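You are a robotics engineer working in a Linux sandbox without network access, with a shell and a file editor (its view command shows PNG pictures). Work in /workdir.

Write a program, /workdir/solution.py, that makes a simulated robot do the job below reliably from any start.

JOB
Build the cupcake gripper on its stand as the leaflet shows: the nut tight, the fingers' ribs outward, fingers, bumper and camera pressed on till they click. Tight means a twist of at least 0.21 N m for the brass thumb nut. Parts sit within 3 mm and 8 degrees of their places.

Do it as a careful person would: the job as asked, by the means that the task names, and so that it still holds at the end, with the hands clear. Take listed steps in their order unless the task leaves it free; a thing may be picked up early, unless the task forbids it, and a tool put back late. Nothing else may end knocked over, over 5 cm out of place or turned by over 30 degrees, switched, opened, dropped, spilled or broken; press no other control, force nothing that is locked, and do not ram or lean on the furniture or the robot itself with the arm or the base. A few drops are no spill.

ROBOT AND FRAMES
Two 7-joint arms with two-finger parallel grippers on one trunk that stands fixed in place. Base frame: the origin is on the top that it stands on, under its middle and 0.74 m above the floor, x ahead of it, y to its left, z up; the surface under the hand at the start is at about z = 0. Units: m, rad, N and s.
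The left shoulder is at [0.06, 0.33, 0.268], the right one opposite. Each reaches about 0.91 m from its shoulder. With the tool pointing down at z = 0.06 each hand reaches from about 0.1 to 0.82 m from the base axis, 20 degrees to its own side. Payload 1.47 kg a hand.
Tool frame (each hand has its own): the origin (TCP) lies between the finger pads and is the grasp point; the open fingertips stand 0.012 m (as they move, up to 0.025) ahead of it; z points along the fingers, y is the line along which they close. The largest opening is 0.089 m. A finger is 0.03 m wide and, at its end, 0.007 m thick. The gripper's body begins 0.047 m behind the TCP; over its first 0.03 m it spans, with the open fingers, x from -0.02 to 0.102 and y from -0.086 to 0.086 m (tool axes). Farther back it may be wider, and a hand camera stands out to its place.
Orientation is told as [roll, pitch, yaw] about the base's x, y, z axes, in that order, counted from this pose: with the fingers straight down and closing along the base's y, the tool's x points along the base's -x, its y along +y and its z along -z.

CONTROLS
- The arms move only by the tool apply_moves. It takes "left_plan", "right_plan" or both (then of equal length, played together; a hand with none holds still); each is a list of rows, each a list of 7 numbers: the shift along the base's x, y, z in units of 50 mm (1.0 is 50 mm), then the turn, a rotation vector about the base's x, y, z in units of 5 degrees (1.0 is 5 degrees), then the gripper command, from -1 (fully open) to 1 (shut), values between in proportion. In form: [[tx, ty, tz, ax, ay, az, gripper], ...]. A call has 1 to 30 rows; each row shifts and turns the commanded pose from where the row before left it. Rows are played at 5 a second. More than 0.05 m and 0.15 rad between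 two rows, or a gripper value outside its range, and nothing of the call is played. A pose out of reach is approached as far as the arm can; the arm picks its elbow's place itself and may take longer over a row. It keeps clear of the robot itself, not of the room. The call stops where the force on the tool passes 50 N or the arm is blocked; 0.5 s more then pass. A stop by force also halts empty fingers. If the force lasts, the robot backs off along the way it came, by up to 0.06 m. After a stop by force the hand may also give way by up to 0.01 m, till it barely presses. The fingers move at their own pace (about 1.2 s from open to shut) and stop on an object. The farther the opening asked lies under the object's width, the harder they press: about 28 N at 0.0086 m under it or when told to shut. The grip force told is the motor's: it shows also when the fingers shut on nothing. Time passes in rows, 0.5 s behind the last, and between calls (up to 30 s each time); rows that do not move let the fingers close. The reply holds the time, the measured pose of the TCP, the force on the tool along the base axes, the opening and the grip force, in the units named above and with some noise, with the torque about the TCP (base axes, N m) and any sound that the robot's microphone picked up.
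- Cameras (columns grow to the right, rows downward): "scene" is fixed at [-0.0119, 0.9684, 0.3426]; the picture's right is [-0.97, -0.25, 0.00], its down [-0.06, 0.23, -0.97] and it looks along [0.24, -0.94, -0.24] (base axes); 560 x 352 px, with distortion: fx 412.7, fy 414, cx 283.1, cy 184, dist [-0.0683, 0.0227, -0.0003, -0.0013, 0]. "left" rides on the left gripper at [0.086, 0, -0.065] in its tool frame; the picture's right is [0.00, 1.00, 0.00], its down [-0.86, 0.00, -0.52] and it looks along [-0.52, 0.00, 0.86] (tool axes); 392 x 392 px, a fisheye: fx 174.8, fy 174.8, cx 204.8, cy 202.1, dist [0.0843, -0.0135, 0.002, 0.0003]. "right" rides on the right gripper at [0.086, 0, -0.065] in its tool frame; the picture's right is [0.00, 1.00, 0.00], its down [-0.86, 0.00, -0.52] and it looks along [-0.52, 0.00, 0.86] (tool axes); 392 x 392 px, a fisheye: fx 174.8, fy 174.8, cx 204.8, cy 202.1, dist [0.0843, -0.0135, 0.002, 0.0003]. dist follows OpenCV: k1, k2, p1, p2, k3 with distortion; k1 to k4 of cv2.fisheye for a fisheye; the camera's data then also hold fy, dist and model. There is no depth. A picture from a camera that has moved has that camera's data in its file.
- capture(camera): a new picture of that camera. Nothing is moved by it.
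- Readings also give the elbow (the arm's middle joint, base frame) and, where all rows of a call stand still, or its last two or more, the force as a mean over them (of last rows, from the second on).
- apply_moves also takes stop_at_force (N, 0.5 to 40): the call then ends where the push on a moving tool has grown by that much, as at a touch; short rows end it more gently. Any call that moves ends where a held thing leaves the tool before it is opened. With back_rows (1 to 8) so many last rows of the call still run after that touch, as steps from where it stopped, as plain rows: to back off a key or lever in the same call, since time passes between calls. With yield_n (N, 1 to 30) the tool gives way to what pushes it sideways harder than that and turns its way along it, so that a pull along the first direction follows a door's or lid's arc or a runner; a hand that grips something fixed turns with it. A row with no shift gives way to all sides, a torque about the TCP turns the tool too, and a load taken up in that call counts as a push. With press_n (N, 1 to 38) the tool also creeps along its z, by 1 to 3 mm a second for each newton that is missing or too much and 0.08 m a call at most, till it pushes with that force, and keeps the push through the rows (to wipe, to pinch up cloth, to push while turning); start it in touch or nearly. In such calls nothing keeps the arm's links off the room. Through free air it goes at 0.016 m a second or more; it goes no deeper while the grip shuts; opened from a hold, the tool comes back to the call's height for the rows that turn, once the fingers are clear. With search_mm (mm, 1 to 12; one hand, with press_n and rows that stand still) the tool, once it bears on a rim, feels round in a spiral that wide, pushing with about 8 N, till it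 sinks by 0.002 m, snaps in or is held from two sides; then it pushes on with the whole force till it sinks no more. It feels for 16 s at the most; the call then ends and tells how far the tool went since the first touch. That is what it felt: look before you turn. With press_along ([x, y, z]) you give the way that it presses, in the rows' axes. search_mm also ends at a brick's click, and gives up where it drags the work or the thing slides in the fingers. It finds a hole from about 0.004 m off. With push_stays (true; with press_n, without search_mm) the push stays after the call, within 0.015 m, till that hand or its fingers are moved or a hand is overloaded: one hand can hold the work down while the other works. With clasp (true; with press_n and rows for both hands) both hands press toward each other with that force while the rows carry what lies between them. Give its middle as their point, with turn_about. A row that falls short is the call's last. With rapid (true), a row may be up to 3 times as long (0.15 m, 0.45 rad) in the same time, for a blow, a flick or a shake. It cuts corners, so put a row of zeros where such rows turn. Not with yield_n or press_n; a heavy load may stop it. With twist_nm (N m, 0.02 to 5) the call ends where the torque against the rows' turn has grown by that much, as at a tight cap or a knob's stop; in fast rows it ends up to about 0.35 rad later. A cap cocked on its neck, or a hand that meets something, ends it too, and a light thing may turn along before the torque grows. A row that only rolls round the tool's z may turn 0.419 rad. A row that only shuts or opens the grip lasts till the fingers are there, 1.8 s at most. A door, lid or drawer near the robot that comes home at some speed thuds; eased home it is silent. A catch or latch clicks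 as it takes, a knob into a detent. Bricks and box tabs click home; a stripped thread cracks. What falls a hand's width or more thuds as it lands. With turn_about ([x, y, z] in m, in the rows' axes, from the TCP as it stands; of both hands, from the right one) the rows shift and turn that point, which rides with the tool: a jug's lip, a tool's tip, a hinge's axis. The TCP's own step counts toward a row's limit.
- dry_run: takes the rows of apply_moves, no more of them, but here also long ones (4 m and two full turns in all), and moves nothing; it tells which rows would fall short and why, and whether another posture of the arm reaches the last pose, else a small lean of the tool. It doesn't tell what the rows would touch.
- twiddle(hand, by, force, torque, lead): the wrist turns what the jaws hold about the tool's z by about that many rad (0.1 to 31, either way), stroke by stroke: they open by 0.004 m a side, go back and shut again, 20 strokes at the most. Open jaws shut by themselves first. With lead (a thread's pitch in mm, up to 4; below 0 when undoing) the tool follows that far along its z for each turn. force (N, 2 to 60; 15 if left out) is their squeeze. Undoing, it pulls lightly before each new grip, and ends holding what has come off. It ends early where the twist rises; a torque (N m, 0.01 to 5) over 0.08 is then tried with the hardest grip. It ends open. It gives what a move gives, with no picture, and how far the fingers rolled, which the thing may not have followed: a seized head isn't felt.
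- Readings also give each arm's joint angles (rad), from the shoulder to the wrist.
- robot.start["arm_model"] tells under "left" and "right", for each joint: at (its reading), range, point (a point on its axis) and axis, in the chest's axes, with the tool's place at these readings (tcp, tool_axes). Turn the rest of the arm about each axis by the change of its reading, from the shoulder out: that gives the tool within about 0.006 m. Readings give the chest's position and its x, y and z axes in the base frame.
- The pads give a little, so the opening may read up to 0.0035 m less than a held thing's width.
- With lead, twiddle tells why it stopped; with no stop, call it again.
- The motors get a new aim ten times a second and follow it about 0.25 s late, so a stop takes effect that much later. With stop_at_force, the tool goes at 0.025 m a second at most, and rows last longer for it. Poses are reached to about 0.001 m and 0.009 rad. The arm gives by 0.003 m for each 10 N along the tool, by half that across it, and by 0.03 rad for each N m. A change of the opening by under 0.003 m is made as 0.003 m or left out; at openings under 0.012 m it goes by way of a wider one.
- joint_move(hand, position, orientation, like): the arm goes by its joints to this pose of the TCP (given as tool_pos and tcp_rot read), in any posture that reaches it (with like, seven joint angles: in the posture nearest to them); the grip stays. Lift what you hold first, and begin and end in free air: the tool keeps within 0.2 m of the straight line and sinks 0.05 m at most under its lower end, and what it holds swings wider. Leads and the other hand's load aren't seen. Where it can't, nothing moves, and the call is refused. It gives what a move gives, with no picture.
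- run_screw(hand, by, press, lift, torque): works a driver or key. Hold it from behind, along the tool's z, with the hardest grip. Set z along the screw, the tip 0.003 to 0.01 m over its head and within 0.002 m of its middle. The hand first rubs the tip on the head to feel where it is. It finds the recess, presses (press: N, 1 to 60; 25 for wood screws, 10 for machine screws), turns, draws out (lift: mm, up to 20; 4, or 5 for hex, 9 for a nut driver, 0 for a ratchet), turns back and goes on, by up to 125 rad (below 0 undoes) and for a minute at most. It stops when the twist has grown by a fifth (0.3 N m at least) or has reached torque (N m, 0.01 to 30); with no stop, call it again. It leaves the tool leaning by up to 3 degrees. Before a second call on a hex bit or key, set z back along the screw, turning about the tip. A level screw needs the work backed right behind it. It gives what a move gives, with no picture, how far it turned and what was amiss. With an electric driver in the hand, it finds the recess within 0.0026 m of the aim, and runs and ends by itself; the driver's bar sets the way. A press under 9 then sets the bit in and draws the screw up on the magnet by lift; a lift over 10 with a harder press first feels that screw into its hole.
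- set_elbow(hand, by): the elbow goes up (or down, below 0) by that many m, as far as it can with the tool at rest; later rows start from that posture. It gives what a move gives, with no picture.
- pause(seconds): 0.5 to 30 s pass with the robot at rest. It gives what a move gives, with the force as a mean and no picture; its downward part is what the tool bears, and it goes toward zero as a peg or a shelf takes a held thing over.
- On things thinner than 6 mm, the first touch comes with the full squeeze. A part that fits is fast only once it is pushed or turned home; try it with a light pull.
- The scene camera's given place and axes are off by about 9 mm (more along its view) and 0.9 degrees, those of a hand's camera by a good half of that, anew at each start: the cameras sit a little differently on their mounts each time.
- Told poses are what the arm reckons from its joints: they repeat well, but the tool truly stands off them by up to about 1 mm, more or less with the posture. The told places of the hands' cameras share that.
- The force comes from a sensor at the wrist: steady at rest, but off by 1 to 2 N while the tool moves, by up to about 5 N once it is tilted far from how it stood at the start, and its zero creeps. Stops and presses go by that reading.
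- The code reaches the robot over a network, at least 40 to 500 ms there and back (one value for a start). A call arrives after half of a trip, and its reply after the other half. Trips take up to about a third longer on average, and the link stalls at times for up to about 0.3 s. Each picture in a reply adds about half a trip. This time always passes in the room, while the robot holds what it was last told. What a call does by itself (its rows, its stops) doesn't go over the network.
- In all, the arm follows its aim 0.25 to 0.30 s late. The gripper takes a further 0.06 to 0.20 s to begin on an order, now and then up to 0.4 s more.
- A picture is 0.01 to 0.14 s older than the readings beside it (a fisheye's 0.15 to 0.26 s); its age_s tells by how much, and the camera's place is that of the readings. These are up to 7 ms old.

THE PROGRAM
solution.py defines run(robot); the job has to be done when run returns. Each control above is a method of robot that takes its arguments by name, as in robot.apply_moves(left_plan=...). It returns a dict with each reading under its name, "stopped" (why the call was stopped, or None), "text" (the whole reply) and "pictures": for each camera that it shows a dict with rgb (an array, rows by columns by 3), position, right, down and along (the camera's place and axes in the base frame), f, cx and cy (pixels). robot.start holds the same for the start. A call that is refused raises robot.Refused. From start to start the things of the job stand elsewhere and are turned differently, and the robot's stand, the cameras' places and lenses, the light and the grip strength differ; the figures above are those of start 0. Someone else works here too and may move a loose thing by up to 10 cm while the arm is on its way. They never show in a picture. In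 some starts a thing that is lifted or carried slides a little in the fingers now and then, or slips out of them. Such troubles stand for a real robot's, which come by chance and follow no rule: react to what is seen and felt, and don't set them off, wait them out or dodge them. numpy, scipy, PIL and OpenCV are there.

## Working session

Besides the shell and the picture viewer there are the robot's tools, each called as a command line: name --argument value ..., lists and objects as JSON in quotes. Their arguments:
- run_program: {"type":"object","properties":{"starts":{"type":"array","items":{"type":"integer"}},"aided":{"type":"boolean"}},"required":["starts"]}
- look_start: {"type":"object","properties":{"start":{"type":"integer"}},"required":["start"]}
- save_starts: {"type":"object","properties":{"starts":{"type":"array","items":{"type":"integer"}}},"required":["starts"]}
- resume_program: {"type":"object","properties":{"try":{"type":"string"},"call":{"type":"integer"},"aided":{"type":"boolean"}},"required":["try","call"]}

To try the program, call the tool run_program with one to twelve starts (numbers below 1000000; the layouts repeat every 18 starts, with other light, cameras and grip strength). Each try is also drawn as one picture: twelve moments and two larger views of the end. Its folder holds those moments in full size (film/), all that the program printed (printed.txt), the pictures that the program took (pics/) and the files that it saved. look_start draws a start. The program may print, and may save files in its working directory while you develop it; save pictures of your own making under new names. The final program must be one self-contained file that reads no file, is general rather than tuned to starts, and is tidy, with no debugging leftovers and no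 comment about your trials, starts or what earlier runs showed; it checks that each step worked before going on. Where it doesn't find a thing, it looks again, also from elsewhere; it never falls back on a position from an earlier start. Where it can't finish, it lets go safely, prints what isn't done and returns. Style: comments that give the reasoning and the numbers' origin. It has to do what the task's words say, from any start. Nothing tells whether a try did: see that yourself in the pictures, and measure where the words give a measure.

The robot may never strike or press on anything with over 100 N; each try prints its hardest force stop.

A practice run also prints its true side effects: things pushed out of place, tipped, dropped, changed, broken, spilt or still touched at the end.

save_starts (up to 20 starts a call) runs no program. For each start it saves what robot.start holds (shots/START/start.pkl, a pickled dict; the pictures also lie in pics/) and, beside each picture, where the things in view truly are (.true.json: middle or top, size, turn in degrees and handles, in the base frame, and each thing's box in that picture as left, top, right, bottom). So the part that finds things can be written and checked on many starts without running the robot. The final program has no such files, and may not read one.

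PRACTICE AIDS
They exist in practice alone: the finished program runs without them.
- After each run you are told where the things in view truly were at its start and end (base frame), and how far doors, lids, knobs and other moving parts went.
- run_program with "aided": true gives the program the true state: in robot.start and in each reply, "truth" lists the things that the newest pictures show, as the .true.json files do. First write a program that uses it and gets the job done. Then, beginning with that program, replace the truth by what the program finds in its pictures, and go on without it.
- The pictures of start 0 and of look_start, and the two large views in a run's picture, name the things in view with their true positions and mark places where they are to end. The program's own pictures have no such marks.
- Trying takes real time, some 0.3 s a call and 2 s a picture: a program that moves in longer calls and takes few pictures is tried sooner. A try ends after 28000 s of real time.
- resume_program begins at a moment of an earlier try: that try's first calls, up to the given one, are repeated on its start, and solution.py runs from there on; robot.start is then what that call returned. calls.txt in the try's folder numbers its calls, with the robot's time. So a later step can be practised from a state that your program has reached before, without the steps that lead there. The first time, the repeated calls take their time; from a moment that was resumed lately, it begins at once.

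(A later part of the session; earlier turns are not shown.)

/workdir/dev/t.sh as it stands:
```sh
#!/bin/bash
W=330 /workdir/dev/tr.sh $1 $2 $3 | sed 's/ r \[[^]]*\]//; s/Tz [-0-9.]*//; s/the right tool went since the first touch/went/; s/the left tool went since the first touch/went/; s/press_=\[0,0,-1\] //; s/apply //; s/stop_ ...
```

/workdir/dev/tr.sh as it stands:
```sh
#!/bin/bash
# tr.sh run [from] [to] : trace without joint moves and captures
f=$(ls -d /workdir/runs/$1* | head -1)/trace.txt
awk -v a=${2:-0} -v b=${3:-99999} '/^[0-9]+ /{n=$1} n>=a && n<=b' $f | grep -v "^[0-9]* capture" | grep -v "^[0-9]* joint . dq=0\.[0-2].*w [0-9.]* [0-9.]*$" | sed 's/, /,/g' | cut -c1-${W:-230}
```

```bash
cd /workdir; cat src/60_plan.py
```

```text
# --------------------------------------------------------------------------
# Planning one move of a part: where to take it, with which hand, and where to put it
# --------------------------------------------------------------------------

class Step:
    """One step of the leaflet. `pinches` are the kind's pinches for it, `tips` the heights on
    the part where the fingertips may end. Above the table: `rim` is where the part's underside
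    meets what it goes onto, `depth` where the hand takes it, `seat` where it ends."""

    def __init__(self, kind, pinches, tips, rim, depth, seat, press, clicks=False, lean=0):
        self.kind, self.pinches = KINDS[kind], KINDS[kind].pinches[pinches]
        self.tips, self.rim, self.depth, self.seat = (np.array(v) * MM for v in (tips, rim, depth, seat))
        self.press, self.clicks, self.lean = press, clicks, lean * DEG


# The disc is let go on the stud, since the mounts are in the jaws' way below that. The nut
# slides down to where the thread takes. Clicks take 20 to 25 N; a loose fit only needs feeling for.
# For the camera the hand leans outward, which keeps it 10 mm off the fingers.
STEPS = [Step('hub', slice(2), (2, 4), 122, 66, 66, 8),
         Step('mount', slice(1), (16, 17.5, 19), 81, 68, 68, 10),
         Step('disc', slice(12), (3, 4.5), 122, 96.5, 87, 8),
         Step('nut', slice(12), (4, 6), 122, 103, 103, 8),
         Step('bumper', slice(12), (3, 6), 122, 114, 114, 20, clicks=True),
         Step('finger', slice(1), (30,), 106, 97, 97, 25, clicks=True),
         Step('camera', slice(12), (16, 20), 50, 40, 40, 25, clicks=True, lean=16)]

LEAST_GAP = 1.4 * MM        # for the pads: parts and stand are known to about 1 mm
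HOVER = 0.06                # the way back from a grip; from there the camera sees the part whole
DANGLE = 0.075              # a part is brought in this high: a finger that swings down in the jaws hangs by 0.06
MOST_LEAN = 66 * DEG        # of the tool from straight down


def grip_frame(pinch, approach, side, along=0.0, depth=0.0):
    """The tool in the part's frame, the pads' tips `depth` past the pinch's point."""
    closing = side * pinch.axis
    across = np.cross(closing, approach)
    return frame(np.column_stack([across, closing, approach]),
                 pinch.point + along * across + (depth - tip_ahead(pinch.reads)) * approach)


def fitting_grips(step):
    """The grips from above by which a part is put in its place, as (pinch, frames, worths)."""
    for pinch, side in itertools.product(step.pinches, (1, -1)):
        approach = turn(-side * step.lean * pinch.axis) @ -EZ
        frames = [grip_frame(pinch, approach, side, depth=pinch.point[2] - tips) for tips in step.tips]
        yield pinch, np.array(frames), 1 - 0.1 * np.arange(len(frames))


def turning_angle(pinch, rest, new_rest):
    """By how much a part turns about the jaws' line from one rest to the other, or None if it can't."""
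    up, new_up = rest[2, :3], new_rest[2, :3]
    if abs(up @ pinch.axis) > 0.35 or abs((up - new_up) @ pinch.axis) > 0.35:
        return None
    angle = np.arctan2(np.cross(up, new_up) @ pinch.axis, up @ new_up - (up @ pinch.axis) * (new_up @ pinch.axis))
    return angle if abs(angle) < 2 * MOST_LEAN - 20 * DEG else None


def moves_to_upright(kind):
    """For each rest, how often the part has to be turned over till it is upright."""
    links = [[any(turning_angle(p, a, b) is not None for p in kind.pinches) for b in kind.rests] for a in kind.rests]
    return dijkstra(np.array(links, float), indices=0)


def rough_pinches(part):
    """Level pinches round the whole of a part, the narrow ways preferred. It may turn as the jaws
    shut, down to its thinnest 10 mm, so these only serve to fetch it out of a bad spot."""
    pinches, centre = [], part.kind.mass_centre
    for angle in np.arange(0, 180, 15) * DEG:
        axis = part.pose[:3, :3].T @ turn(angle * EZ) @ EX
        span = (part.shape.corners - centre) @ axis / MM
        if np.ptp(span) < 60:       # not a finger lengthwise: it would bend
            pinches.append(Pinch(axis, centre / MM + (span.min() + span.max()) / 2 * axis, np.ptp(span), (5, 5),
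                                 reads=10, worth=1 - np.ptp(span) / 100))
    return pinches


def moving_grips(part, pinches, new_rest):
    """Grips by which a part can be set down in a rest, the least leaning first."""
    kind, found = part.kind, []
    rest = frame(part.pose[:3, :3], (0, 0, part.pose[2, 3]))
    offsets = np.array(list(itertools.product(np.arange(-12, 13, 2), np.arange(-3, 20)))) * MM
    for pinch in pinches:
        angle = turning_angle(pinch, rest, kind.rests[new_rest])
        if angle is None:
            continue
        down = -unit(rest[2, :3] - (rest[2, :3] @ pinch.axis) * pinch.axis)
        for lean in angle / 2 + np.array([0, 10, -10, 20, -20, 35, -35, 45, -45, 55, -55, 65, -65]) * DEG:
            worst = max(abs(lean), abs(lean - angle))
            if worst < (DEG if pinch.wedged else MOST_LEAN):
                found += [(worst / 1.5 - pinch.worth, len(found) + n, pinch, turn(lean * pinch.axis) @ down, side)
                          for n, side in enumerate((1, -1))]
    for _, _, pinch, approach, side in sorted(found, key=lambda f: f[:2]):
        base = grip_frame(pinch, approach, side)
        across, ahead = (pinch.patch @ base[:3, [0, 2]]).T[:, None] - offsets.T[..., None]
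        covered = ((abs(across) < PAD_HALF_WIDTH) & (ahead < 0) & (ahead > -PAD_LENGTH)).mean(1)
        worths = covered - 15 * abs(offsets[:, 0]) - 3 * offsets[:, 1]
        frames = np.tile(base, (len(offsets), 1, 1))
        frames[:, :3, 3] += offsets @ base[:3, [0, 2]].T
        good = (covered > 0.3) & ((offsets[:, 0] == 0) | (not pinch.wedged))
        points, radii = hand_points(pinch.reads)
        for lying in (rest, kind.rests[new_rest]):      # the hand has to stay above the table in both
            lowest = (points @ (lying[2, :3] @ base[:3, :3]) - radii).min()
            good &= frames[:, :, 3] @ lying[2] + lowest > LEAST_GAP + 0.3 * MM
        best = np.nonzero(good)[0][np.argsort(-worths[good])][:60]
        if len(best):
            yield pinch, frames[best], worths[best]


def has_failed(failed, hand, tool):
    return any(h == hand and np.linalg.norm(pose[:3, 3] - tool[:3, 3]) < 0.015
               and np.linalg.norm(rotation_between(pose, tool)) < 8 * DEG for h, pose in failed)


class Reach:
    """One visit of a hand, to take a part or to leave it: the tool's poses on the way in and
    on the way out, the postures at their far ends, and how wide the jaws stand while empty."""

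    def __init__(self, hand, way_in, way_out, opening, first, last, cost):
        self.hand, self.way_in, self.way_out, self.opening = hand, way_in, way_out, opening
        self.first, self.last, self.cost = first, last, cost
        self.is_open = None         # whether there are ways to it and from it, once that is known

    @property
    def tool(self):
        return self.way_in[-1]


class Move:
    """A part's move: its grip, the two visits, where it ends, and whether that is its place."""

    def __init__(self, pinch, grip, take, leave, goal, final):
        self.pinch, self.grip, self.take, self.leave, self.goal, self.final = pinch, grip, take, leave, goal, final


class Planner:
    """Plans for one part among the things as they now stand."""

    def __init__(self, arms, parked, things, stand, spots, failed):
        self.arms, self.parked, self.things, self.stand = arms, parked, things, stand
        self.spots, self.failed = spots, failed      # free places on the table; (hand, pose) that failed
        self.seat_visits = {}

    def room(self, hand, opening, extra=(), load=None):
        return Room(self.arms[hand], self.things + list(extra), opening, load, self.parked[hand])

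    def visit(self, hand, way_in, way_out, opening, gap):
        """The best posture in which an arm gets along both ways, as a Reach, or None."""
        arm, tool = self.arms[hand], way_in[-1]
        if has_failed(self.failed, hand, tool) or has_failed(self.failed, hand, way_in[0]):
            return None
        q = arm.postures(tool)
        if not len(q):
            return None
        inward, good_in = arm.follow(q, through(way_in[::-1], 0.015))
        outward, good_out = arm.follow(q, through(way_out, 0.015))
        room, best = self.room(hand, opening), None
        for index in np.nonzero(good_in & good_out)[0][:8]:
            trail = np.vstack([inward[:, index], outward[:, index]])
            body = room.body_gaps(trail).min()
            cost = arm.strain(trail).max() + 60 * max(0, 0.015 - body) + 200 * max(0, 5 * MM - gap)
            if body > 0 and (best is None or cost < best.cost):
                best = Reach(hand, way_in, way_out, opening, inward[-1, index], outward[-1, index], cost)
                if body > 0.015:
                    break
        return best

    def takes(self, part, pinch, frames, worths, hands=HANDS):
        """For the best of these grips that has room: (grip, visit) for each hand that reaches it."""
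        tools, best = part.pose @ frames, None
        shut = self.room(HANDS[0], pinch.reads).hand_gaps(tools)
        tools, frames, worths, shut = (v[shut > LEAST_GAP] for v in (tools, frames, worths, shut))
        for spare in (20, 12, 7) if len(tools) else ():
            opening = min(OPEN, pinch.width + spare * MM)
            empty = self.room(HANDS[0], opening, [part])
            gap = np.minimum(shut, empty.hand_gaps(tools))
            # The table is known better than anything else, so other things get more room.
            beside = gaps(carried(tools, empty.points), empty.radii, self.things, 6 * MM, table=False)
            scores = np.where(gap > LEAST_GAP, worths + 60 * gap.clip(max=4 * MM) + 25 * beside + spare / 200, -np.inf)
            if scores.max() > (best[0] if best else -np.inf):
                best = scores.max(), scores.argmax(), opening, empty, beside[scores.argmax()]
        if best is None:
            return []
        _, index, opening, empty, gap = best
        tool, grip = tools[index], frames[index]
        back = -tool[:3, 2]
        outward = unit((part.middle - self.stand.pose[:3, 3]) * (1, 1, 0))
        ways_in = [[shifted(tool, HOVER * back), tool], [shifted(tool, HOVER * EZ), tool],
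                   [shifted(tool, HOVER * EZ + 0.04 * outward), shifted(tool, 0.04 * outward), tool]]
        way_in = next((w for w in ways_in if empty.hand_gaps(through(w, 5 * MM)).min() > LEAST_GAP), None)
        # A part may touch its neighbour as it lies, or lie partly under the bracket.
        loaded = self.room(HANDS[0], pinch.reads, load=carried(inverse(grip), part.kind.skin))
        least = min(loaded.hand_gaps(tool[None])[0], 0) - 0.7 * MM
        aside = 3 * MM * EZ + 0.03 * outward
        ways_out = [[tool, shifted(tool, HOVER * EZ)], [tool, shifted(tool, aside), shifted(tool, aside + HOVER * EZ)],
                    [tool, shifted(tool, HOVER * unit(back + EZ))], [tool, shifted(tool, 3 * MM * EZ), shifted(tool, HOVER * back)]]
        way_out = next((w for w in ways_out if loaded.hand_gaps(through(w, 4 * MM)).min() > least), None)
        if way_in is None or way_out is None:
            return []
        visits = [self.visit(hand, way_in, way_out, opening, gap) for hand in hands]
        return sorted(((grip, v) for v in visits if v), key=lambda pair: pair[1].cost)

    def leaves(self, hand, kind, pinch, grip, goal, rise):
        """The visit that brings a part down to a goal from `rise` above and backs off, or None."""
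        tool = goal @ grip
        way_in = [shifted(tool, rise * EZ), tool]
        way_out = [tool, shifted(tool, -max(rise, HOVER) * tool[:3, 2])]
        gap = self.room(hand, pinch.reads).hand_gaps(through(way_in)).min()
        for spare in (16, 10, 6) if gap > LEAST_GAP else ():
            opening = min(OPEN, pinch.width + spare * MM)
            free = self.room(hand, opening, [Thing(kind.shape, goal)]).hand_gaps(through(way_out)).min()
            if free > LEAST_GAP:
                return self.visit(hand, way_in, way_out, opening, min(gap, free))
        return None

    def is_open(self, visit, part, pinch, grip, taking):
        """Whether the arm gets to a visit from the high posture, and back there."""
        if visit.is_open is None:
            high = np.array([0, *HIGH_POSTURE, visit.first[6]])
            empty = self.room(visit.hand, visit.opening, [part])
            loaded = self.room(visit.hand, pinch.reads, load=carried(inverse(grip), part.kind.skin))
            before, after = (empty, loaded) if taking else (loaded, empty)
            visit.is_open = before.route(visit.first, high) is not None and after.route(visit.last, high) is not None
        return visit.is_open

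    def fitting(self, part, step, seats, first_only=False):
        """The best move of an upright part straight to one of the seats, or None."""
        moves, rise = [], step.rim - step.depth + 0.04
        for pinch, frames, worths in fitting_grips(step):
            for grip, take in self.takes(part, pinch, frames, worths):
                for seat in seats:
                    goal = shifted(seat, (step.depth - step.seat) * EZ)
                    key = (take.hand, *np.round(goal @ grip, 3).ravel())
                    if key not in self.seat_visits:
                        self.seat_visits[key] = self.leaves(take.hand, part.kind, pinch, grip, goal, rise)
                    if self.seat_visits[key]:
                        moves.append(Move(pinch, grip, take, self.seat_visits[key], goal, True))
            if moves and first_only:
                return moves[0]
        moves.sort(key=lambda m: m.take.cost + 2 * m.leave.cost + 0.2 * np.linalg.norm(m.take.last - m.leave.first))
        return next((m for m in moves if self.is_open(m.take, part, m.pinch, m.grip, True)
                     and self.is_open(m.leave, Part(part.kind, m.goal, 0), m.pinch, m.grip, False)), None)

    def better_rests(self, part):
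        counts = moves_to_upright(part.kind)
        return [r for r in np.argsort(counts) if counts[r] < counts[part.kind.rest_of(part.pose)]]

    def gets_on(self, part, step, seats):
        """Whether a part that lay so could then be fitted, or at least turned toward upright."""
        if part.kind.rest_of(part.pose) == 0:
            return self.fitting(part, step, seats, first_only=True) is not None
        return any(self.takes(part, *grips) for rest in self.better_rests(part)
                   for grips in itertools.islice(moving_grips(part, part.kind.pinches, rest), 8))

    def places(self, hand, kind, pinch, grip, rest, posture):
        """Ways to set a held part down in a rest, as (visit, goal): up to four for each free
        spot, those that strain the arm last."""
        loaded, strained = self.room(hand, pinch.reads, load=carried(inverse(grip), kind.skin)), []

        def usable(ways):
            return (way for way in ways if self.is_open(way[0], Part(kind, way[1], 0), pinch, grip, False))
        for spot in self.spots:
            goals = [kind.lying(rest, spot, yaw) for yaw in np.arange(0, 360, 30) * DEG]
            clear = gaps(carried(np.array(goals) @ grip, loaded.points), loaded.radii, self.things, table=False)
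            ways = [(self.leaves(hand, kind, pinch, grip, goal, DANGLE), goal) for goal, gap in zip(goals, clear) if gap > 0.012]
            ways = sorted((way for way in ways if way[0]),
                          key=lambda way: way[0].cost + 0.3 * np.linalg.norm(posture - way[0].first))[:4]
            strained += [way for way in ways if way[0].cost > 2.5]
            yield from usable(way for way in ways if way[0].cost <= 2.5)
        yield from usable(sorted(strained, key=lambda way: way[0].cost))

    def setting_down(self, part, pinches, rest, step, seats):
        """A move to a free place on the table, in a given rest, from where the job gets on."""
        takes = ((pinch, grip, take) for pinch, frames, worths in moving_grips(part, pinches, rest)
                 for grip, take in self.takes(part, pinch, frames, worths) if self.is_open(take, part, pinch, grip, True))
        for pinch, grip, take in itertools.islice(takes, 16):
            for leave, goal in self.places(take.hand, part.kind, pinch, grip, rest, take.last):
                if self.gets_on(Part(part.kind, goal, 0), step, seats):
                    return Move(pinch, grip, take, leave, goal, False)
        return None

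    def next_move(self, part, step, seats):
        """Fit the part if that can be done now; else turn it toward upright; else move it into the open.
        One that has landed on something isn't seen as well, so it is first fetched down to the table."""
        rest = part.kind.rest_of(part.pose)
        if (part.pose - part.kind.rests[rest])[2] @ np.r_[part.kind.mass_centre, 1] > 2 * MM:
            move = self.rough_move(part, step, seats)
        else:
            move = self.fitting(part, step, seats) if rest == 0 else None
        for new_rest in self.better_rests(part) + [rest]:
            move = move or self.setting_down(part, part.kind.pinches, new_rest, step, seats)
        return move

    def rough_move(self, part, step, seats):
        return self.setting_down(part, rough_pinches(part), part.kind.rest_of(part.pose), step, seats)
```

View /workdir/tmp/v87.png

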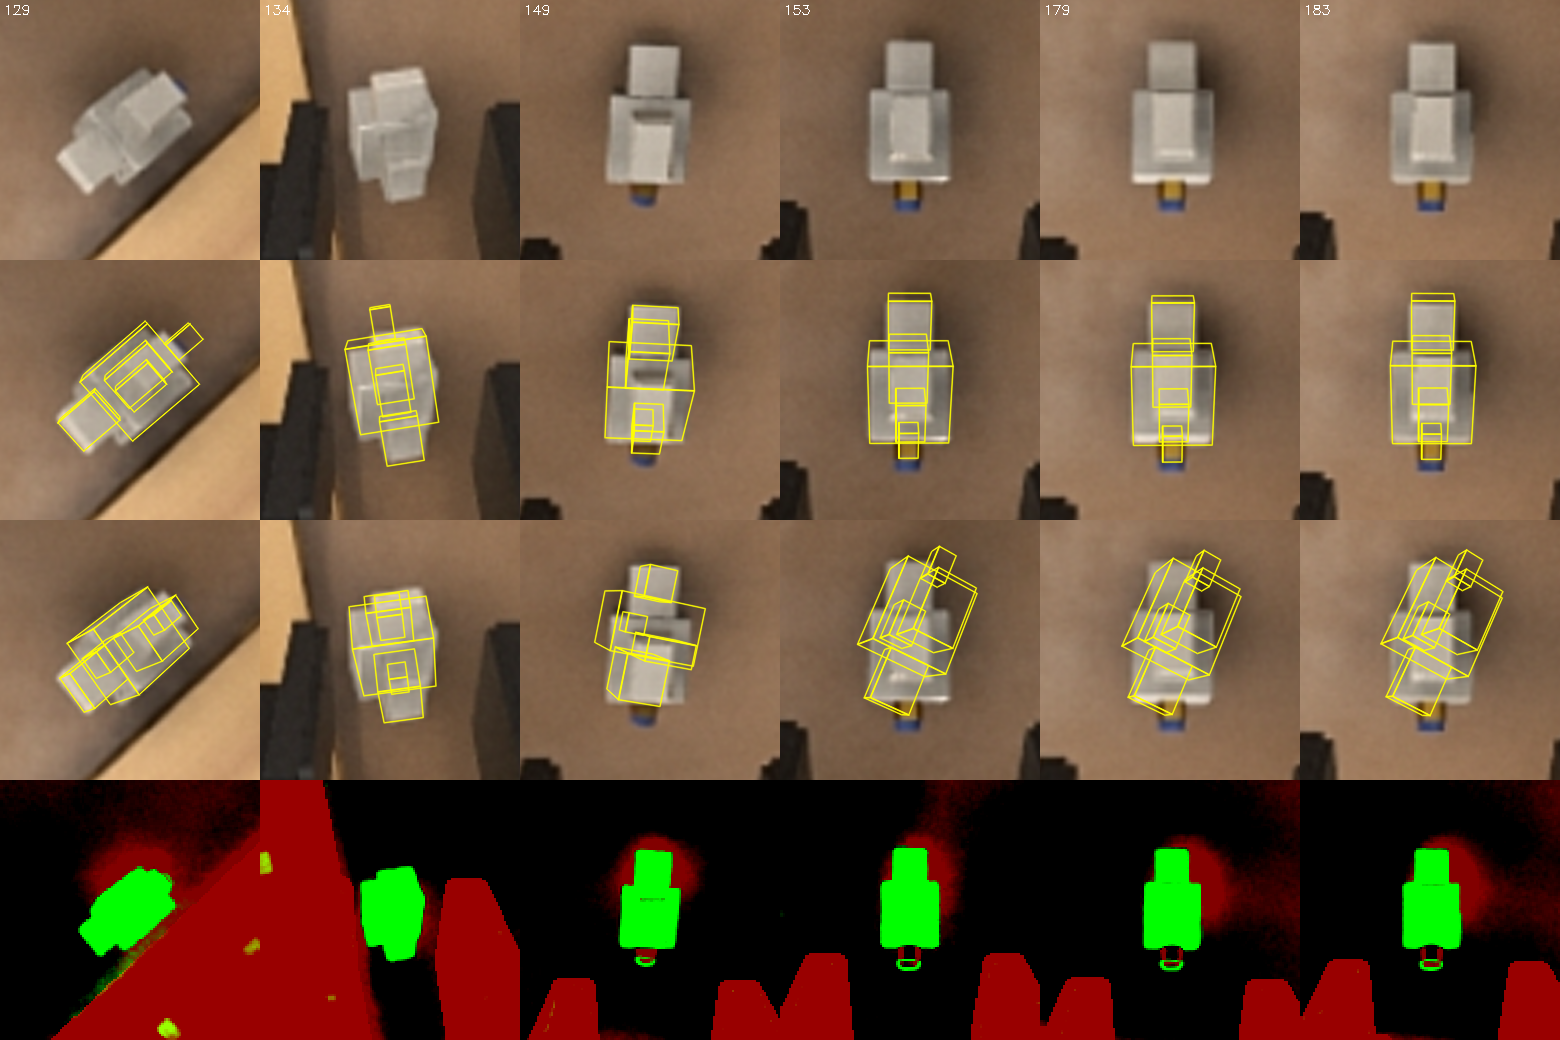

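```bash
cd /workdir; W=170 dev/t.sh 043_start87 118 290 | head -150
```

```text
118 r s4 n=7 d=[-0.1,-0.5,-75.2] p [180.7,-11.7,71.8] F [0.0,0.7,0.2]  w 24.0 27.7
119 r n=3 p [180.8,-11.7,71.9] F [0.1,0.7,0.3]  w 39.9 0.1
120 r n=7 d=[-0.1,0.4,75.1] p [180.8,-11.9,147.1] F [0.2,0.5,0.3]  w 39.9 0.0
    HELD mount@[178.3,-9.9,125.3] y-38 r0 d0.00 tilt0  truth[35.7,18.9,-105.3] yaw-55.0 tilt142
PRINT Trying again: FORCED mount board [214.0,9.0,20.0] tilt 142.
122 r s5 n=5 d=[0.0,0.0,60.0] p [180.9,-11.7,207.0] F [-0.1,0.3,0.0]  w 39.9 0.1
123 r n=3 p [180.9,-11.7,206.8] F [0.1,0.2,0.0]  w 60.0 0.1
    + new mount@[215.2,8.0,19.0] y-59 r0 d0.29  truth[-1.2,1.0,1.0] yaw-55.0 tilt142
STATE 126 mount
    ~ mount@[214.5,9.9,20.8] y-54 r7 d0.20 by 24.8  truth[-0.5,-0.9,-0.8] yaw-55.0 tilt142
    + new nut@[-85.1,-310.1,8.0] y0 r0 d0.46  truth[311.1,126.1,-0.0] yaw-118.0 tilt0
CHOSE mount@[214.5,9.9,20.8] y-54 r7 d0.20 right pinch0 lean27 open30 cost1.9/0.7 final=False goal[337.2,-360.0,0.0] cpu23
133 r n=3 p [216.8,7.1,96.5] F [-0.1,0.2,0.1]  w 30.9 0.1
    - lost nut@[-85.1,-310.1,8.0] y0 r0 d0.46
    ~ mount@[214.9,9.6,20.8] y-54 r7 d0.18 by 0.5  truth[-0.9,-0.6,-0.8] yaw-55.0 tilt142
135 r s5 n=5 d=[0.3,-0.2,-47.8] p [216.7,6.9,48.8] F [-0.5,0.1,0.2]  w 30.9 0.1
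136 r s5 n=6 d=[0.4,0.0,-12.1] p [217.8,7.5,37.0] F [-0.3,0.1,0.4]  w 30.9 0.0
137 r s5 n=2 d=[-0.7,-0.6,-0.3] p [216.7,6.2,37.0] F [-0.4,0.3,0.2]  w 30.9 0.1
138 r s5 n=2 d=[0.4,0.7,-0.3] p [217.3,7.3,36.7] F [-0.1,0.7,0.2]  w 30.9 0.1
139 r n=3 p [217.3,7.3,37.0] F [-0.2,0.6,1.6]  w 26.1 28.4
140 r n=5 d=[-0.2,-0.4,59.7] p [217.3,6.6,96.2] F [-0.7,0.8,0.1]  w 25.5 27.4
    HELD mount@[339.6,-360.6,94.1] y180 r0 d0.00 tilt0  truth[-0.6,-0.4,-1.1] yaw179.0 tilt161
    - lost nut@[94.2,-502.0,8.0] y0 r0 d0.36
145 r s5 n=6 d=[0.4,0.6,-67.1] p [351.8,-360.4,38.7] F [0.0,0.3,0.7]  w 25.5 27.7
146 r s3 n=9 d=[-0.1,-0.1,-11.1] p [352.3,-360.3,31.7] F [-0.1,0.2,0.7]  w 25.5 27.8 stopped in row 7: FORCE
147 r n=3 p [352.3,-360.3,31.7] F [0.0,0.1,0.4]  w 39.3 0.0
148 r n=6 d=[33.5,0.0,67.1] p [385.8,-359.8,99.0] F [-0.1,0.0,0.4]  w 39.3 0.1
    - lost nut@[111.7,-531.2,8.0] y0 r0 d0.38
    ~ mount@[357.0,-358.1,19.0] y177 r0 d0.18 by 17.3  truth[-8.0,-0.9,-3.0] yaw177.0 tilt141
STATE 149 mount
CHOSE mount@[357.0,-358.1,19.0] y177 r0 d0.18 right pinch0 lean0 open44 cost1.3/0.5 final=True goal[371.8,-165.4,68.0] cpu27
152 r n=3 p [354.5,-358.9,101.0] F [0.2,0.3,0.2]  w 43.2 0.2
    ~ mount@[355.3,-358.4,19.0] y177 r0 d0.17 by 1.7  truth[-6.3,-0.6,-3.0] yaw177.0 tilt141
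    + new nut@[194.4,-590.1,8.0] y0 r0 d0.35  truth[31.6,406.1,-0.0] yaw-118.0 tilt0
154 r s5 n=5 d=[-1.4,0.2,-48.1] p [353.2,-358.5,52.9] F [-0.3,0.3,0.3]  w 43.2 0.1
155 r s5 n=5 d=[-0.1,-0.2,-12.0] p [353.7,-358.5,40.8] F [0.0,0.0,0.3]  w 43.2 0.1
156 r s5 n=2 d=[-0.6,-0.2,0.1] p [353.0,-358.8,41.1] F [-0.3,0.5,0.3]  w 43.2 0.0
157 r n=3 p [353.0,-358.8,41.1] F [-0.3,0.4,0.5]  w 24.0 27.3
158 r n=5 d=[0.1,0.1,59.8] p [352.9,-359.0,100.9] F [-0.4,0.1,0.3]  w 24.0 28.0
162 r s5 n=4 d=[-0.1,-0.4,-32.1] p [371.7,-166.3,129.7] F [0.0,0.4,0.1]  w 24.0 27.8
163 r s5 n=2 d=[0.6,0.4,0.4] p [373.0,-166.3,129.7] F [-0.1,0.3,-0.3]  w 24.0 28.3
164 r s5 n=2 d=[-0.7,0.4,0.4] p [372.7,-165.3,130.6] F [-0.4,0.3,-0.3]  w 24.0 28.0
    HELD mount@[374.2,-162.8,108.5] y-135 r0 d0.00 tilt0  truth[-4.2,-5.2,-2.5] yaw-136.0 tilt141
166 r s4 n=11 d=[-0.4,-0.6,-22.5] p [372.6,-165.8,121.7] F [-0.1,0.7,1.0]  w 24.0 27.9 stopped in row 6: FORCE
167 r press_=8 n=6 p [373.5,-165.2,121.6] F [-1.3,-1.0,8.0]  w 24.0 28.1
168 r press_=10 search=3 n=6 p [375.8,-163.0,121.3] F [-1.0,2.4,6.9]  w 24.0 28.2 went: [0.0021,0.0023,-0.0002]
169 r press_=10 search=5 n=6 p [370.7,-164.8,121.4] F [0.9,-0.9,6.8]  w 24.0 28.0 went: [-0.0052,-0.0017,0.0]
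170 r n=4 d=[0.0,0.0,40.5] p [368.9,-164.6,157.7] F [-0.3,0.3,-0.5]  w 24.0 28.2
PRINT Trying again: the mount did not go home.
    HELD mount@[301.0,38.9,95.0] y-120 r0 d0.00 tilt0  truth[-3.0,-5.9,-3.0] yaw-120.0 tilt141
    - lost nut@[194.4,-590.1,8.0] y0 r0 d0.35
175 r s5 n=6 d=[-1.0,1.1,-68.0] p [297.8,38.2,48.2] F [-0.1,0.2,0.0]  w 24.0 27.7
176 r s3 n=8 d=[1.3,-1.1,-10.1] p [299.4,37.8,40.7] F [-0.3,0.5,0.0]  w 24.0 28.0 stopped in row 7: FORCE
177 r n=3 p [299.4,37.9,40.7] F [-0.4,0.4,0.0]  w 39.9 0.1
178 r n=6 d=[0.0,0.0,75.0] p [299.2,36.8,115.8] F [-0.3,0.2,0.3]  w 39.9 0.2
    ~ mount@[299.6,38.3,19.0] y-120 r0 d0.18 by 2.7  truth[-2.6,-3.3,-3.0] yaw-120.0 tilt141
STATE 179 mount
CHOSE mount@[299.6,38.3,19.0] y-120 r0 d0.18 right pinch0 lean0 open44 cost0.2/0.5 final=True goal[371.8,-165.4,68.0] cpu30
182 r n=3 p [299.1,35.2,101.3] F [0.0,0.8,0.1]  w 44.1 0.0
    ~ mount@[299.7,38.6,19.0] y-120 r0 d0.17 by 0.4  truth[-2.7,-3.6,-3.0] yaw-120.0 tilt141
184 r s5 n=5 d=[-0.2,0.6,-48.4] p [299.0,35.5,52.5] F [0.0,0.4,0.4]  w 44.1 0.2
185 r s5 n=5 d=[-0.1,0.3,-11.6] p [299.3,35.8,41.1] F [0.0,0.2,0.1]  w 44.1 0.0
186 r n=3 p [299.3,35.9,41.2] F [0.2,0.3,0.2]  w 24.0 27.6
187 r n=5 d=[-0.4,-0.1,59.7] p [298.2,36.5,101.0] F [-0.1,0.4,-0.2]  w 24.0 27.7
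191 r s5 n=4 d=[-0.1,0.3,-31.5] p [372.5,-166.0,130.8] F [-0.1,0.2,0.2]  w 24.0 27.9
192 r s5 n=2 d=[0.0,0.3,-0.7] p [372.4,-164.9,129.8] F [0.0,0.6,-0.1]  w 24.0 28.1
193 r s5 n=2 d=[0.1,-0.8,0.3] p [372.3,-165.9,130.7] F [0.0,0.1,0.2]  w 24.0 27.7
    HELD mount@[373.7,-163.8,108.6] y-135 r0 d0.00 tilt1  truth[-2.7,-3.2,-2.6] yaw-135.0 tilt141
195 r s4 n=11 d=[0.2,0.2,-22.6] p [372.6,-165.6,122.3] F [-0.2,0.7,0.8]  w 24.0 27.6 stopped in row 6: FORCE
196 r press_=8 n=6 p [373.7,-165.0,121.9] F [-0.9,0.3,9.3]  w 24.0 28.2
197 r press_=10 search=3 n=6 p [375.9,-162.6,121.7] F [-1.8,0.8,8.1]  w 24.0 27.7 went: [0.002,0.0024,-0.0001]
198 r press_=10 search=5 n=6 p [370.3,-163.9,121.8] F [1.0,-1.9,7.6]  w 24.0 27.8 went: [-0.0056,-0.0011,-0.0001]
199 r n=4 d=[0.0,0.0,40.1] p [368.4,-164.2,158.0] F [-0.3,0.0,0.2]  w 24.0 27.7
PRINT Trying again: the mount did not go home.
    HELD mount@[339.5,-360.6,93.9] y180 r0 d0.00 tilt0  truth[-3.5,-0.4,-2.9] yaw-180.0 tilt141
204 r s5 n=6 d=[0.4,0.6,-66.9] p [338.4,-360.3,49.4] F [-0.4,0.1,0.0]  w 24.0 27.3
205 r s3 n=9 d=[-0.4,-0.2,-11.3] p [338.9,-360.3,41.3] F [0.0,0.2,1.2]  w 24.0 27.8 stopped in row 8: FORCE
206 r n=3 p [338.8,-360.3,41.2] F [-0.2,0.2,0.6]  w 39.9 0.0
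207 r n=6 d=[0.0,0.0,75.0] p [338.1,-360.1,116.5] F [0.0,0.1,0.6]  w 39.9 0.0
    ~ mount@[340.9,-359.5,19.0] y-180 r0 d0.18 by 0.4  truth[-3.9,-0.5,-3.0] yaw-180.0 tilt141
STATE 208 mount
CHOSE mount@[340.9,-359.5,19.0] y-180 r0 d0.18 right pinch0 lean0 open44 cost1.4/0.5 final=True goal[371.8,-165.4,68.0] cpu34
211 r n=3 p [338.5,-360.4,101.2] F [-0.1,0.5,0.8]  w 44.1 0.1
    ~ mount@[341.2,-359.5,19.0] y-180 r0 d0.17 by 0.3  truth[-4.2,-0.5,-3.0] yaw-180.0 tilt141
    + new nut@[196.4,-588.8,8.0] y0 r0 d0.32  truth[29.6,404.8,-0.0] yaw-118.0 tilt0
213 r s5 n=5 d=[0.5,0.4,-48.3] p [338.8,-360.1,52.6] F [-0.1,0.4,0.5]  w 44.1 0.1
214 r s5 n=5 d=[0.2,0.1,-11.7] p [338.9,-359.9,41.6] F [-0.1,0.3,0.4]  w 44.1 0.1
215 r s5 n=2 d=[0.1,-0.1,-0.7] p [339.0,-360.0,40.6] F [0.3,0.3,0.4]  w 44.1 0.0
216 r n=3 p [339.0,-359.9,40.6] F [0.3,0.4,0.5]  w 24.0 27.4
217 r n=6 d=[-0.0,-0.1,60.3] p [339.1,-359.7,101.1] F [-0.2,0.6,0.0]  w 24.0 28.3
221 r s5 n=4 d=[0.1,0.2,-32.7] p [372.3,-165.9,129.7] F [0.0,0.0,0.4]  w 24.0 27.8
    HELD mount@[373.7,-163.5,108.1] y-135 r0 d0.00 tilt0  truth[-2.7,-3.5,-3.1] yaw-135.0 tilt141
223 r s4 n=10 d=[0.1,0.1,-22.1] p [372.7,-165.7,121.4] F [0.1,0.5,1.5]  w 24.0 28.2 stopped in row 5: FORCE
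224 r press_=8 n=6 p [373.6,-164.9,121.3] F [1.0,-0.9,5.7]  w 24.0 28.4
225 r press_=10 search=3 n=6 p [375.1,-162.9,121.1] F [-1.7,1.7,7.8]  w 24.0 27.6 went: [0.0016,0.0021,-0.0002]
226 r press_=10 search=5 n=6 p [370.0,-164.5,121.2] F [0.1,-2.3,8.3]  w 24.0 27.6 went: [-0.0053,-0.0015,0.0001]
227 r n=4 d=[0.0,0.0,40.7] p [368.0,-164.2,157.3] F [0.0,0.4,0.3]  w 24.0 28.4
PRINT Trying again: the mount did not go home.
    HELD mount@[299.4,40.0,93.9] y-90 r0 d0.00 tilt0  truth[0.6,-5.0,-2.9] yaw-90.0 tilt141
    - lost nut@[196.4,-588.8,8.0] y0 r0 d0.32
232 r s5 n=6 d=[0.6,0.0,-66.9] p [301.0,36.8,48.2] F [-0.7,0.5,0.6]  w 24.0 27.9
233 r s3 n=9 d=[-0.4,0.0,-10.6] p [300.5,37.1,40.5] F [0.4,0.2,1.1]  w 24.0 27.9 stopped in row 9: FORCE
234 r n=3 p [300.4,37.1,40.5] F [0.0,0.3,0.8]  w 39.9 0.1
235 r n=6 d=[0.0,0.0,75.0] p [300.2,36.8,115.2] F [-0.5,-0.2,0.2]  w 39.9 0.0
    ~ mount@[300.5,38.6,19.0] y-89 r0 d0.18 by 2.0  truth[-0.5,-3.6,-3.0] yaw-90.0 tilt141
STATE 236 mount
CHOSE mount@[300.5,38.6,19.0] y-89 r0 d0.18 right pinch0 lean0 open44 cost0.2/0.5 final=True goal[371.8,-165.4,68.0] cpu38
239 r n=3 p [300.8,35.0,101.4] F [-0.1,0.4,0.9]  w 44.1 0.0
    ~ mount@[300.5,38.6,19.0] y-89 r0 d0.17 by 0.1  truth[-0.5,-3.6,-3.0] yaw-90.0 tilt141
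241 r s5 n=5 d=[0.2,0.4,-48.5] p [301.0,35.6,52.9] F [-0.5,0.3,0.5]  w 44.1 0.1
242 r s5 n=5 d=[0.0,-0.2,-12.0] p [301.2,34.7,40.5] F [-0.2,0.2,0.5]  w 44.1 0.0
243 r s5 n=2 d=[-0.2,0.7,0.4] p [301.2,36.0,40.7] F [-0.4,0.2,0.9]  w 44.1 0.1
244 r s5 n=2 d=[-0.2,-0.6,0.2] p [301.2,36.2,41.7] F [0.1,0.2,0.5]  w 44.1 0.2
245 r n=3 p [301.2,35.0,41.6] F [0.0,0.3,1.5]  w 24.0 27.9
246 r n=5 d=[-0.2,0.4,59.3] p [300.6,36.3,101.0] F [0.0,0.4,0.6]  w 24.0 27.9
250 r s5 n=4 d=[0.7,1.0,-31.4] p [372.5,-165.4,130.7] F [0.1,0.2,0.0]  w 24.0 28.1
    HELD mount@[373.3,-163.6,108.0] y-135 r0 d0.00 tilt0  truth[-1.3,-2.4,-2.0] yaw-135.0 tilt141
252 r s4 n=10 d=[0.4,0.1,-22.0] p [373.3,-164.6,122.5] F [-0.5,-0.2,1.2]  w 24.0 28.4 stopped in row 6: FORCE
253 r press_=8 n=6 p [374.5,-164.1,122.2] F [-0.9,0.0,9.1]  w 24.0 28.0
254 r press_=10 search=3 n=6 p [376.0,-161.8,122.1] F [-1.5,0.3,7.8]  w 24.0 28.1 went: [0.0016,0.0022,0.0]
255 r press_=10 search=5 n=6 p [370.7,-163.6,121.8] F [3.0,-0.2,8.3]  w 24.0 28.0 went: [-0.0053,-0.0017,-0.0003]
256 r n=4 d=[0.0,0.0,40.1] p [366.8,-163.8,156.5] F [-0.3,0.6,0.3]  w 24.0 28.2
PRINT Trying again: the mount did not go home.
    HELD mount@[339.3,-360.1,94.2] y-150 r0 d0.00 tilt0  truth[-1.3,-1.9,-3.2] yaw-150.0 tilt142
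261 r s5 n=6 d=[0.8,0.2,-67.2] p [339.2,-361.5,49.5] F [-0.3,0.3,0.5]  w 24.0 28.1
262 r s3 n=9 d=[-0.3,0.1,-10.8] p [340.7,-361.7,41.6] F [-0.3,0.2,1.3]  w 24.0 28.1 stopped in row 9: FORCE
263 r n=3 p [340.7,-361.7,41.6] F [-0.1,0.3,0.2]  w 39.9 0.1
264 r n=6 d=[0.0,0.0,75.0] p [340.3,-361.6,116.8] F [-0.2,0.3,0.4]  w 39.9 0.2
    ~ mount@[343.7,-359.3,19.0] y-150 r0 d0.18 by 2.2  truth[-3.7,-2.7,-3.0] yaw-150.0 tilt141
STATE 265 mount
CHOSE mount@[343.7,-359.3,19.0] y-150 r0 d0.18 right pinch0 lean0 open44 cost1.5/0.5 final=True goal[371.8,-165.4,68.0] cpu41
268 r n=3 p [341.6,-361.4,101.5] F [0.0,0.5,-0.1]  w 44.1 0.0
    ~ mount@[344.0,-359.1,19.0] y-150 r0 d0.17 by 0.4  truth[-4.0,-2.9,-3.0] yaw-150.0 tilt141
270 r s5 n=5 d=[0.6,0.4,-48.6] p [342.7,-360.9,53.0] F [-0.3,0.6,0.3]  w 44.1 0.1
271 r s5 n=6 d=[-0.5,-0.1,-12.1] p [341.8,-360.8,40.6] F [0.1,0.8,0.3]  w 44.1 0.0
272 r n=3 p [341.9,-360.8,40.6] F [0.0,0.6,0.4]  w 24.0 27.4
273 r n=6 d=[0.3,-0.2,60.3] p [342.9,-360.7,101.9] F [-0.2,0.5,-0.1]  w 24.0 28.0
278 r s4 n=6 d=[0.2,0.1,-75.0] p [257.4,-86.6,84.9] F [-0.3,0.2,0.3]  w 24.0 28.5
279 r n=3 p [257.5,-86.5,85.0] F [-0.3,0.1,0.5]  w 39.9 0.0
280 r n=6 d=[0.2,-0.2,74.7] p [257.5,-86.6,159.5] F [0.0,0.2,0.0]  w 39.9 0.1
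    HELD mount@[256.9,-83.2,137.9] y-90 r0 d0.00 tilt0  truth[3.1,-4.8,-106.9] yaw-82.0 tilt139
PRINT Trying again: FORCED mount board [260.0,-88.0,31.0] tilt 139.
282 r s5 n=5 d=[0.0,0.0,60.0] p [257.8,-86.4,219.4] F [0.3,0.5,0.0]  w 39.9 0.0
283 r n=3 p [257.7,-86.4,219.2] F [0.3,0.4,0.1]  w 60.0 0.1
```

```bash
cd /workdir; export OMP_NUM_THREADS=1; W=170 dev/t.sh 043_start104 430 520 | grep -v "^[0-9]* [lr] " | head -60; echo ======; W=190 dev/t.sh 043_start97 965 1000 | head -60
```

```text
    ~ bumper@[442.0,-356.3,8.5] y0 r0 d0.16 by 1.9  truth[-0.0,1.3,0.5] yaw-137.0 tilt0
    HELD bumper@[414.5,-426.1,139.7] y13 r0 d0.00 tilt35  truth[44.5,7.1,-130.7] yaw155.0 tilt180
PRINT Trying again: FORCED bumper tumble [459.0,-419.0,9.0] tilt 180.
    + new bumper@[458.7,-420.3,8.5] y0 r0 d0.28  truth[0.3,1.3,0.5] yaw155.0 tilt180
STATE 447 bumper
    ~ bumper@[459.4,-420.5,8.5] y0 r0 d0.19 by 0.8  truth[-0.4,1.5,0.5] yaw155.0 tilt180
CHOSE bumper@[459.4,-420.5,8.5] y0 r0 d0.19 right pinch11 lean0 open52 cost0.4/0.0 final=True goal[339.3,-130.9,114.0] cpu109
    ~ bumper@[458.6,-420.3,8.5] y0 r0 d0.16 by 0.8  truth[0.4,1.3,0.5] yaw155.0 tilt180
    HELD bumper@[340.1,-130.9,138.4] y45 r0 d0.00 tilt0  truth[0.9,0.9,-0.4] yaw-160.0 tilt180
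INSPECT False bumper@[339.3,-130.9,122.5] y45 r0 d0.16 [0. 1.]  truth[-254.3,230.9,-107.5] yaw-152.0 tilt143 hub hub@[339.3,-130.9,73.5] y0 r0 d0.16  truth[0.7,0.9,0.5] y
INSPECT False bumper@[339.3,-130.9,122.5] y45 r0 d0.16 [0. 1.]  truth[-264.3,217.9,-106.5] yaw142.0 tilt83 hub hub@[339.3,-130.9,73.5] y1 r0 d0.16  truth[0.7,0.9,0.5] yaw
INSPECT False bumper@[339.3,-130.9,122.5] y45 r0 d0.16 [0. 1.]  truth[-264.3,217.9,-106.5] yaw142.0 tilt83 hub hub@[339.3,-130.9,73.5] y0 r0 d0.16  truth[0.7,0.9,0.5] yaw
    + new bumper@[66.6,91.7,8.5] y0 r0 d0.47  truth[8.4,-4.7,7.5] yaw142.0 tilt83
PRINT Trying again: the bumper did not stay in its place.
STATE 489 bumper
    ~ bumper@[73.9,84.0,16.0] y-22 r1 d0.19 by 34.9  truth[1.1,3.0,-0.0] yaw142.0 tilt83
CHOSE bumper@[73.9,84.0,16.0] y-22 r1 d0.19 right pinch4 lean36 open52 cost0.2/2.0 final=False goal[380.0,40.0,0.0] cpu116
    ~ bumper@[73.6,83.9,16.0] y-24 r1 d0.17 by 0.7  truth[1.4,3.1,0.0] yaw142.0 tilt83
    HELD bumper@[379.8,40.6,83.3] y-120 r0 d0.00 tilt0  truth[0.2,0.4,2.7] yaw-43.0 tilt6
    ~ bumper@[378.7,39.3,8.5] y-120 r0 d0.18 by 1.5  truth[1.3,0.7,0.5] yaw-43.0 tilt0
STATE 514 bumper
CHOSE bumper@[378.7,39.3,8.5] y-120 r0 d0.18 right pinch11 lean0 open52 cost0.1/0.0 final=True goal[339.3,-130.9,114.0] cpu120
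    ~ bumper@[379.8,39.4,8.5] y-120 r0 d0.16 by 1.1  truth[0.2,0.6,0.5] yaw-43.0 tilt0
======
969 l n=3 p [541.1,71.2,87.2] F [1.4,-1.0,0.3]  w 62.7 0.0
971 l s5 n=5 d=[-0.4,-8.7,-47.5] p [541.1,62.6,39.1] F [1.4,-1.3,0.5]  w 62.7 0.2
972 l s5 n=2 d=[-0.4,-0.1,0.6] p [540.2,62.0,40.2] F [1.6,-1.4,0.7]  w 62.7 0.1
973 l s5 n=2 d=[0.5,0.5,-0.5] p [541.2,62.5,39.8] F [1.7,-1.4,0.6]  w 62.7 0.1
974 l s5 n=6 d=[-0.7,-2.1,-11.9] p [540.1,60.5,27.7] F [1.5,-1.3,0.6]  w 62.7 0.1
975 l n=3 p [540.8,60.4,28.3] F [2.1,-1.7,2.7]  w 43.2 27.3
976 l n=5 d=[-0.3,0.0,59.6] p [539.7,60.2,86.9] F [1.3,-1.3,0.2]  w 43.2 27.5
983 l s4 n=7 d=[-0.4,-0.0,-75.9] p [736.5,45.9,56.5] F [1.1,-0.9,0.1]  w 43.2 27.2
984 l n=3 p [736.8,45.9,56.9] F [1.3,-0.9,0.4]  w 59.2 0.0
985 l n=7 d=[-12.4,2.1,75.2] p [723.6,48.1,132.2] F [1.3,-1.0,0.6]  w 59.2 0.1
    HELD camera@[734.3,45.1,116.5] y-63 r1 d0.00 tilt90  truth[10.7,-3.1,-89.5] yaw-9.0 tilt90
PRINT Trying again: FORCED camera board [745.0,42.0,27.0] tilt 90.
987 l s5 n=5 d=[0.0,0.0,60.0] p [724.2,48.0,192.1] F [1.2,-1.2,0.3]  w 59.2 0.2
988 l n=3 p [724.3,48.1,192.1] F [1.2,-1.0,0.2]  w 59.2 0.0
STATE 991 camera
PRINT Trying again: no untried grip is left for the camera.
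STATE 991 camera
PRINT Not finished,since no camera was found that a hand can take. Left to do: fit 1 x camera.
PRINT calls 995 pics 144 cpu 215
```

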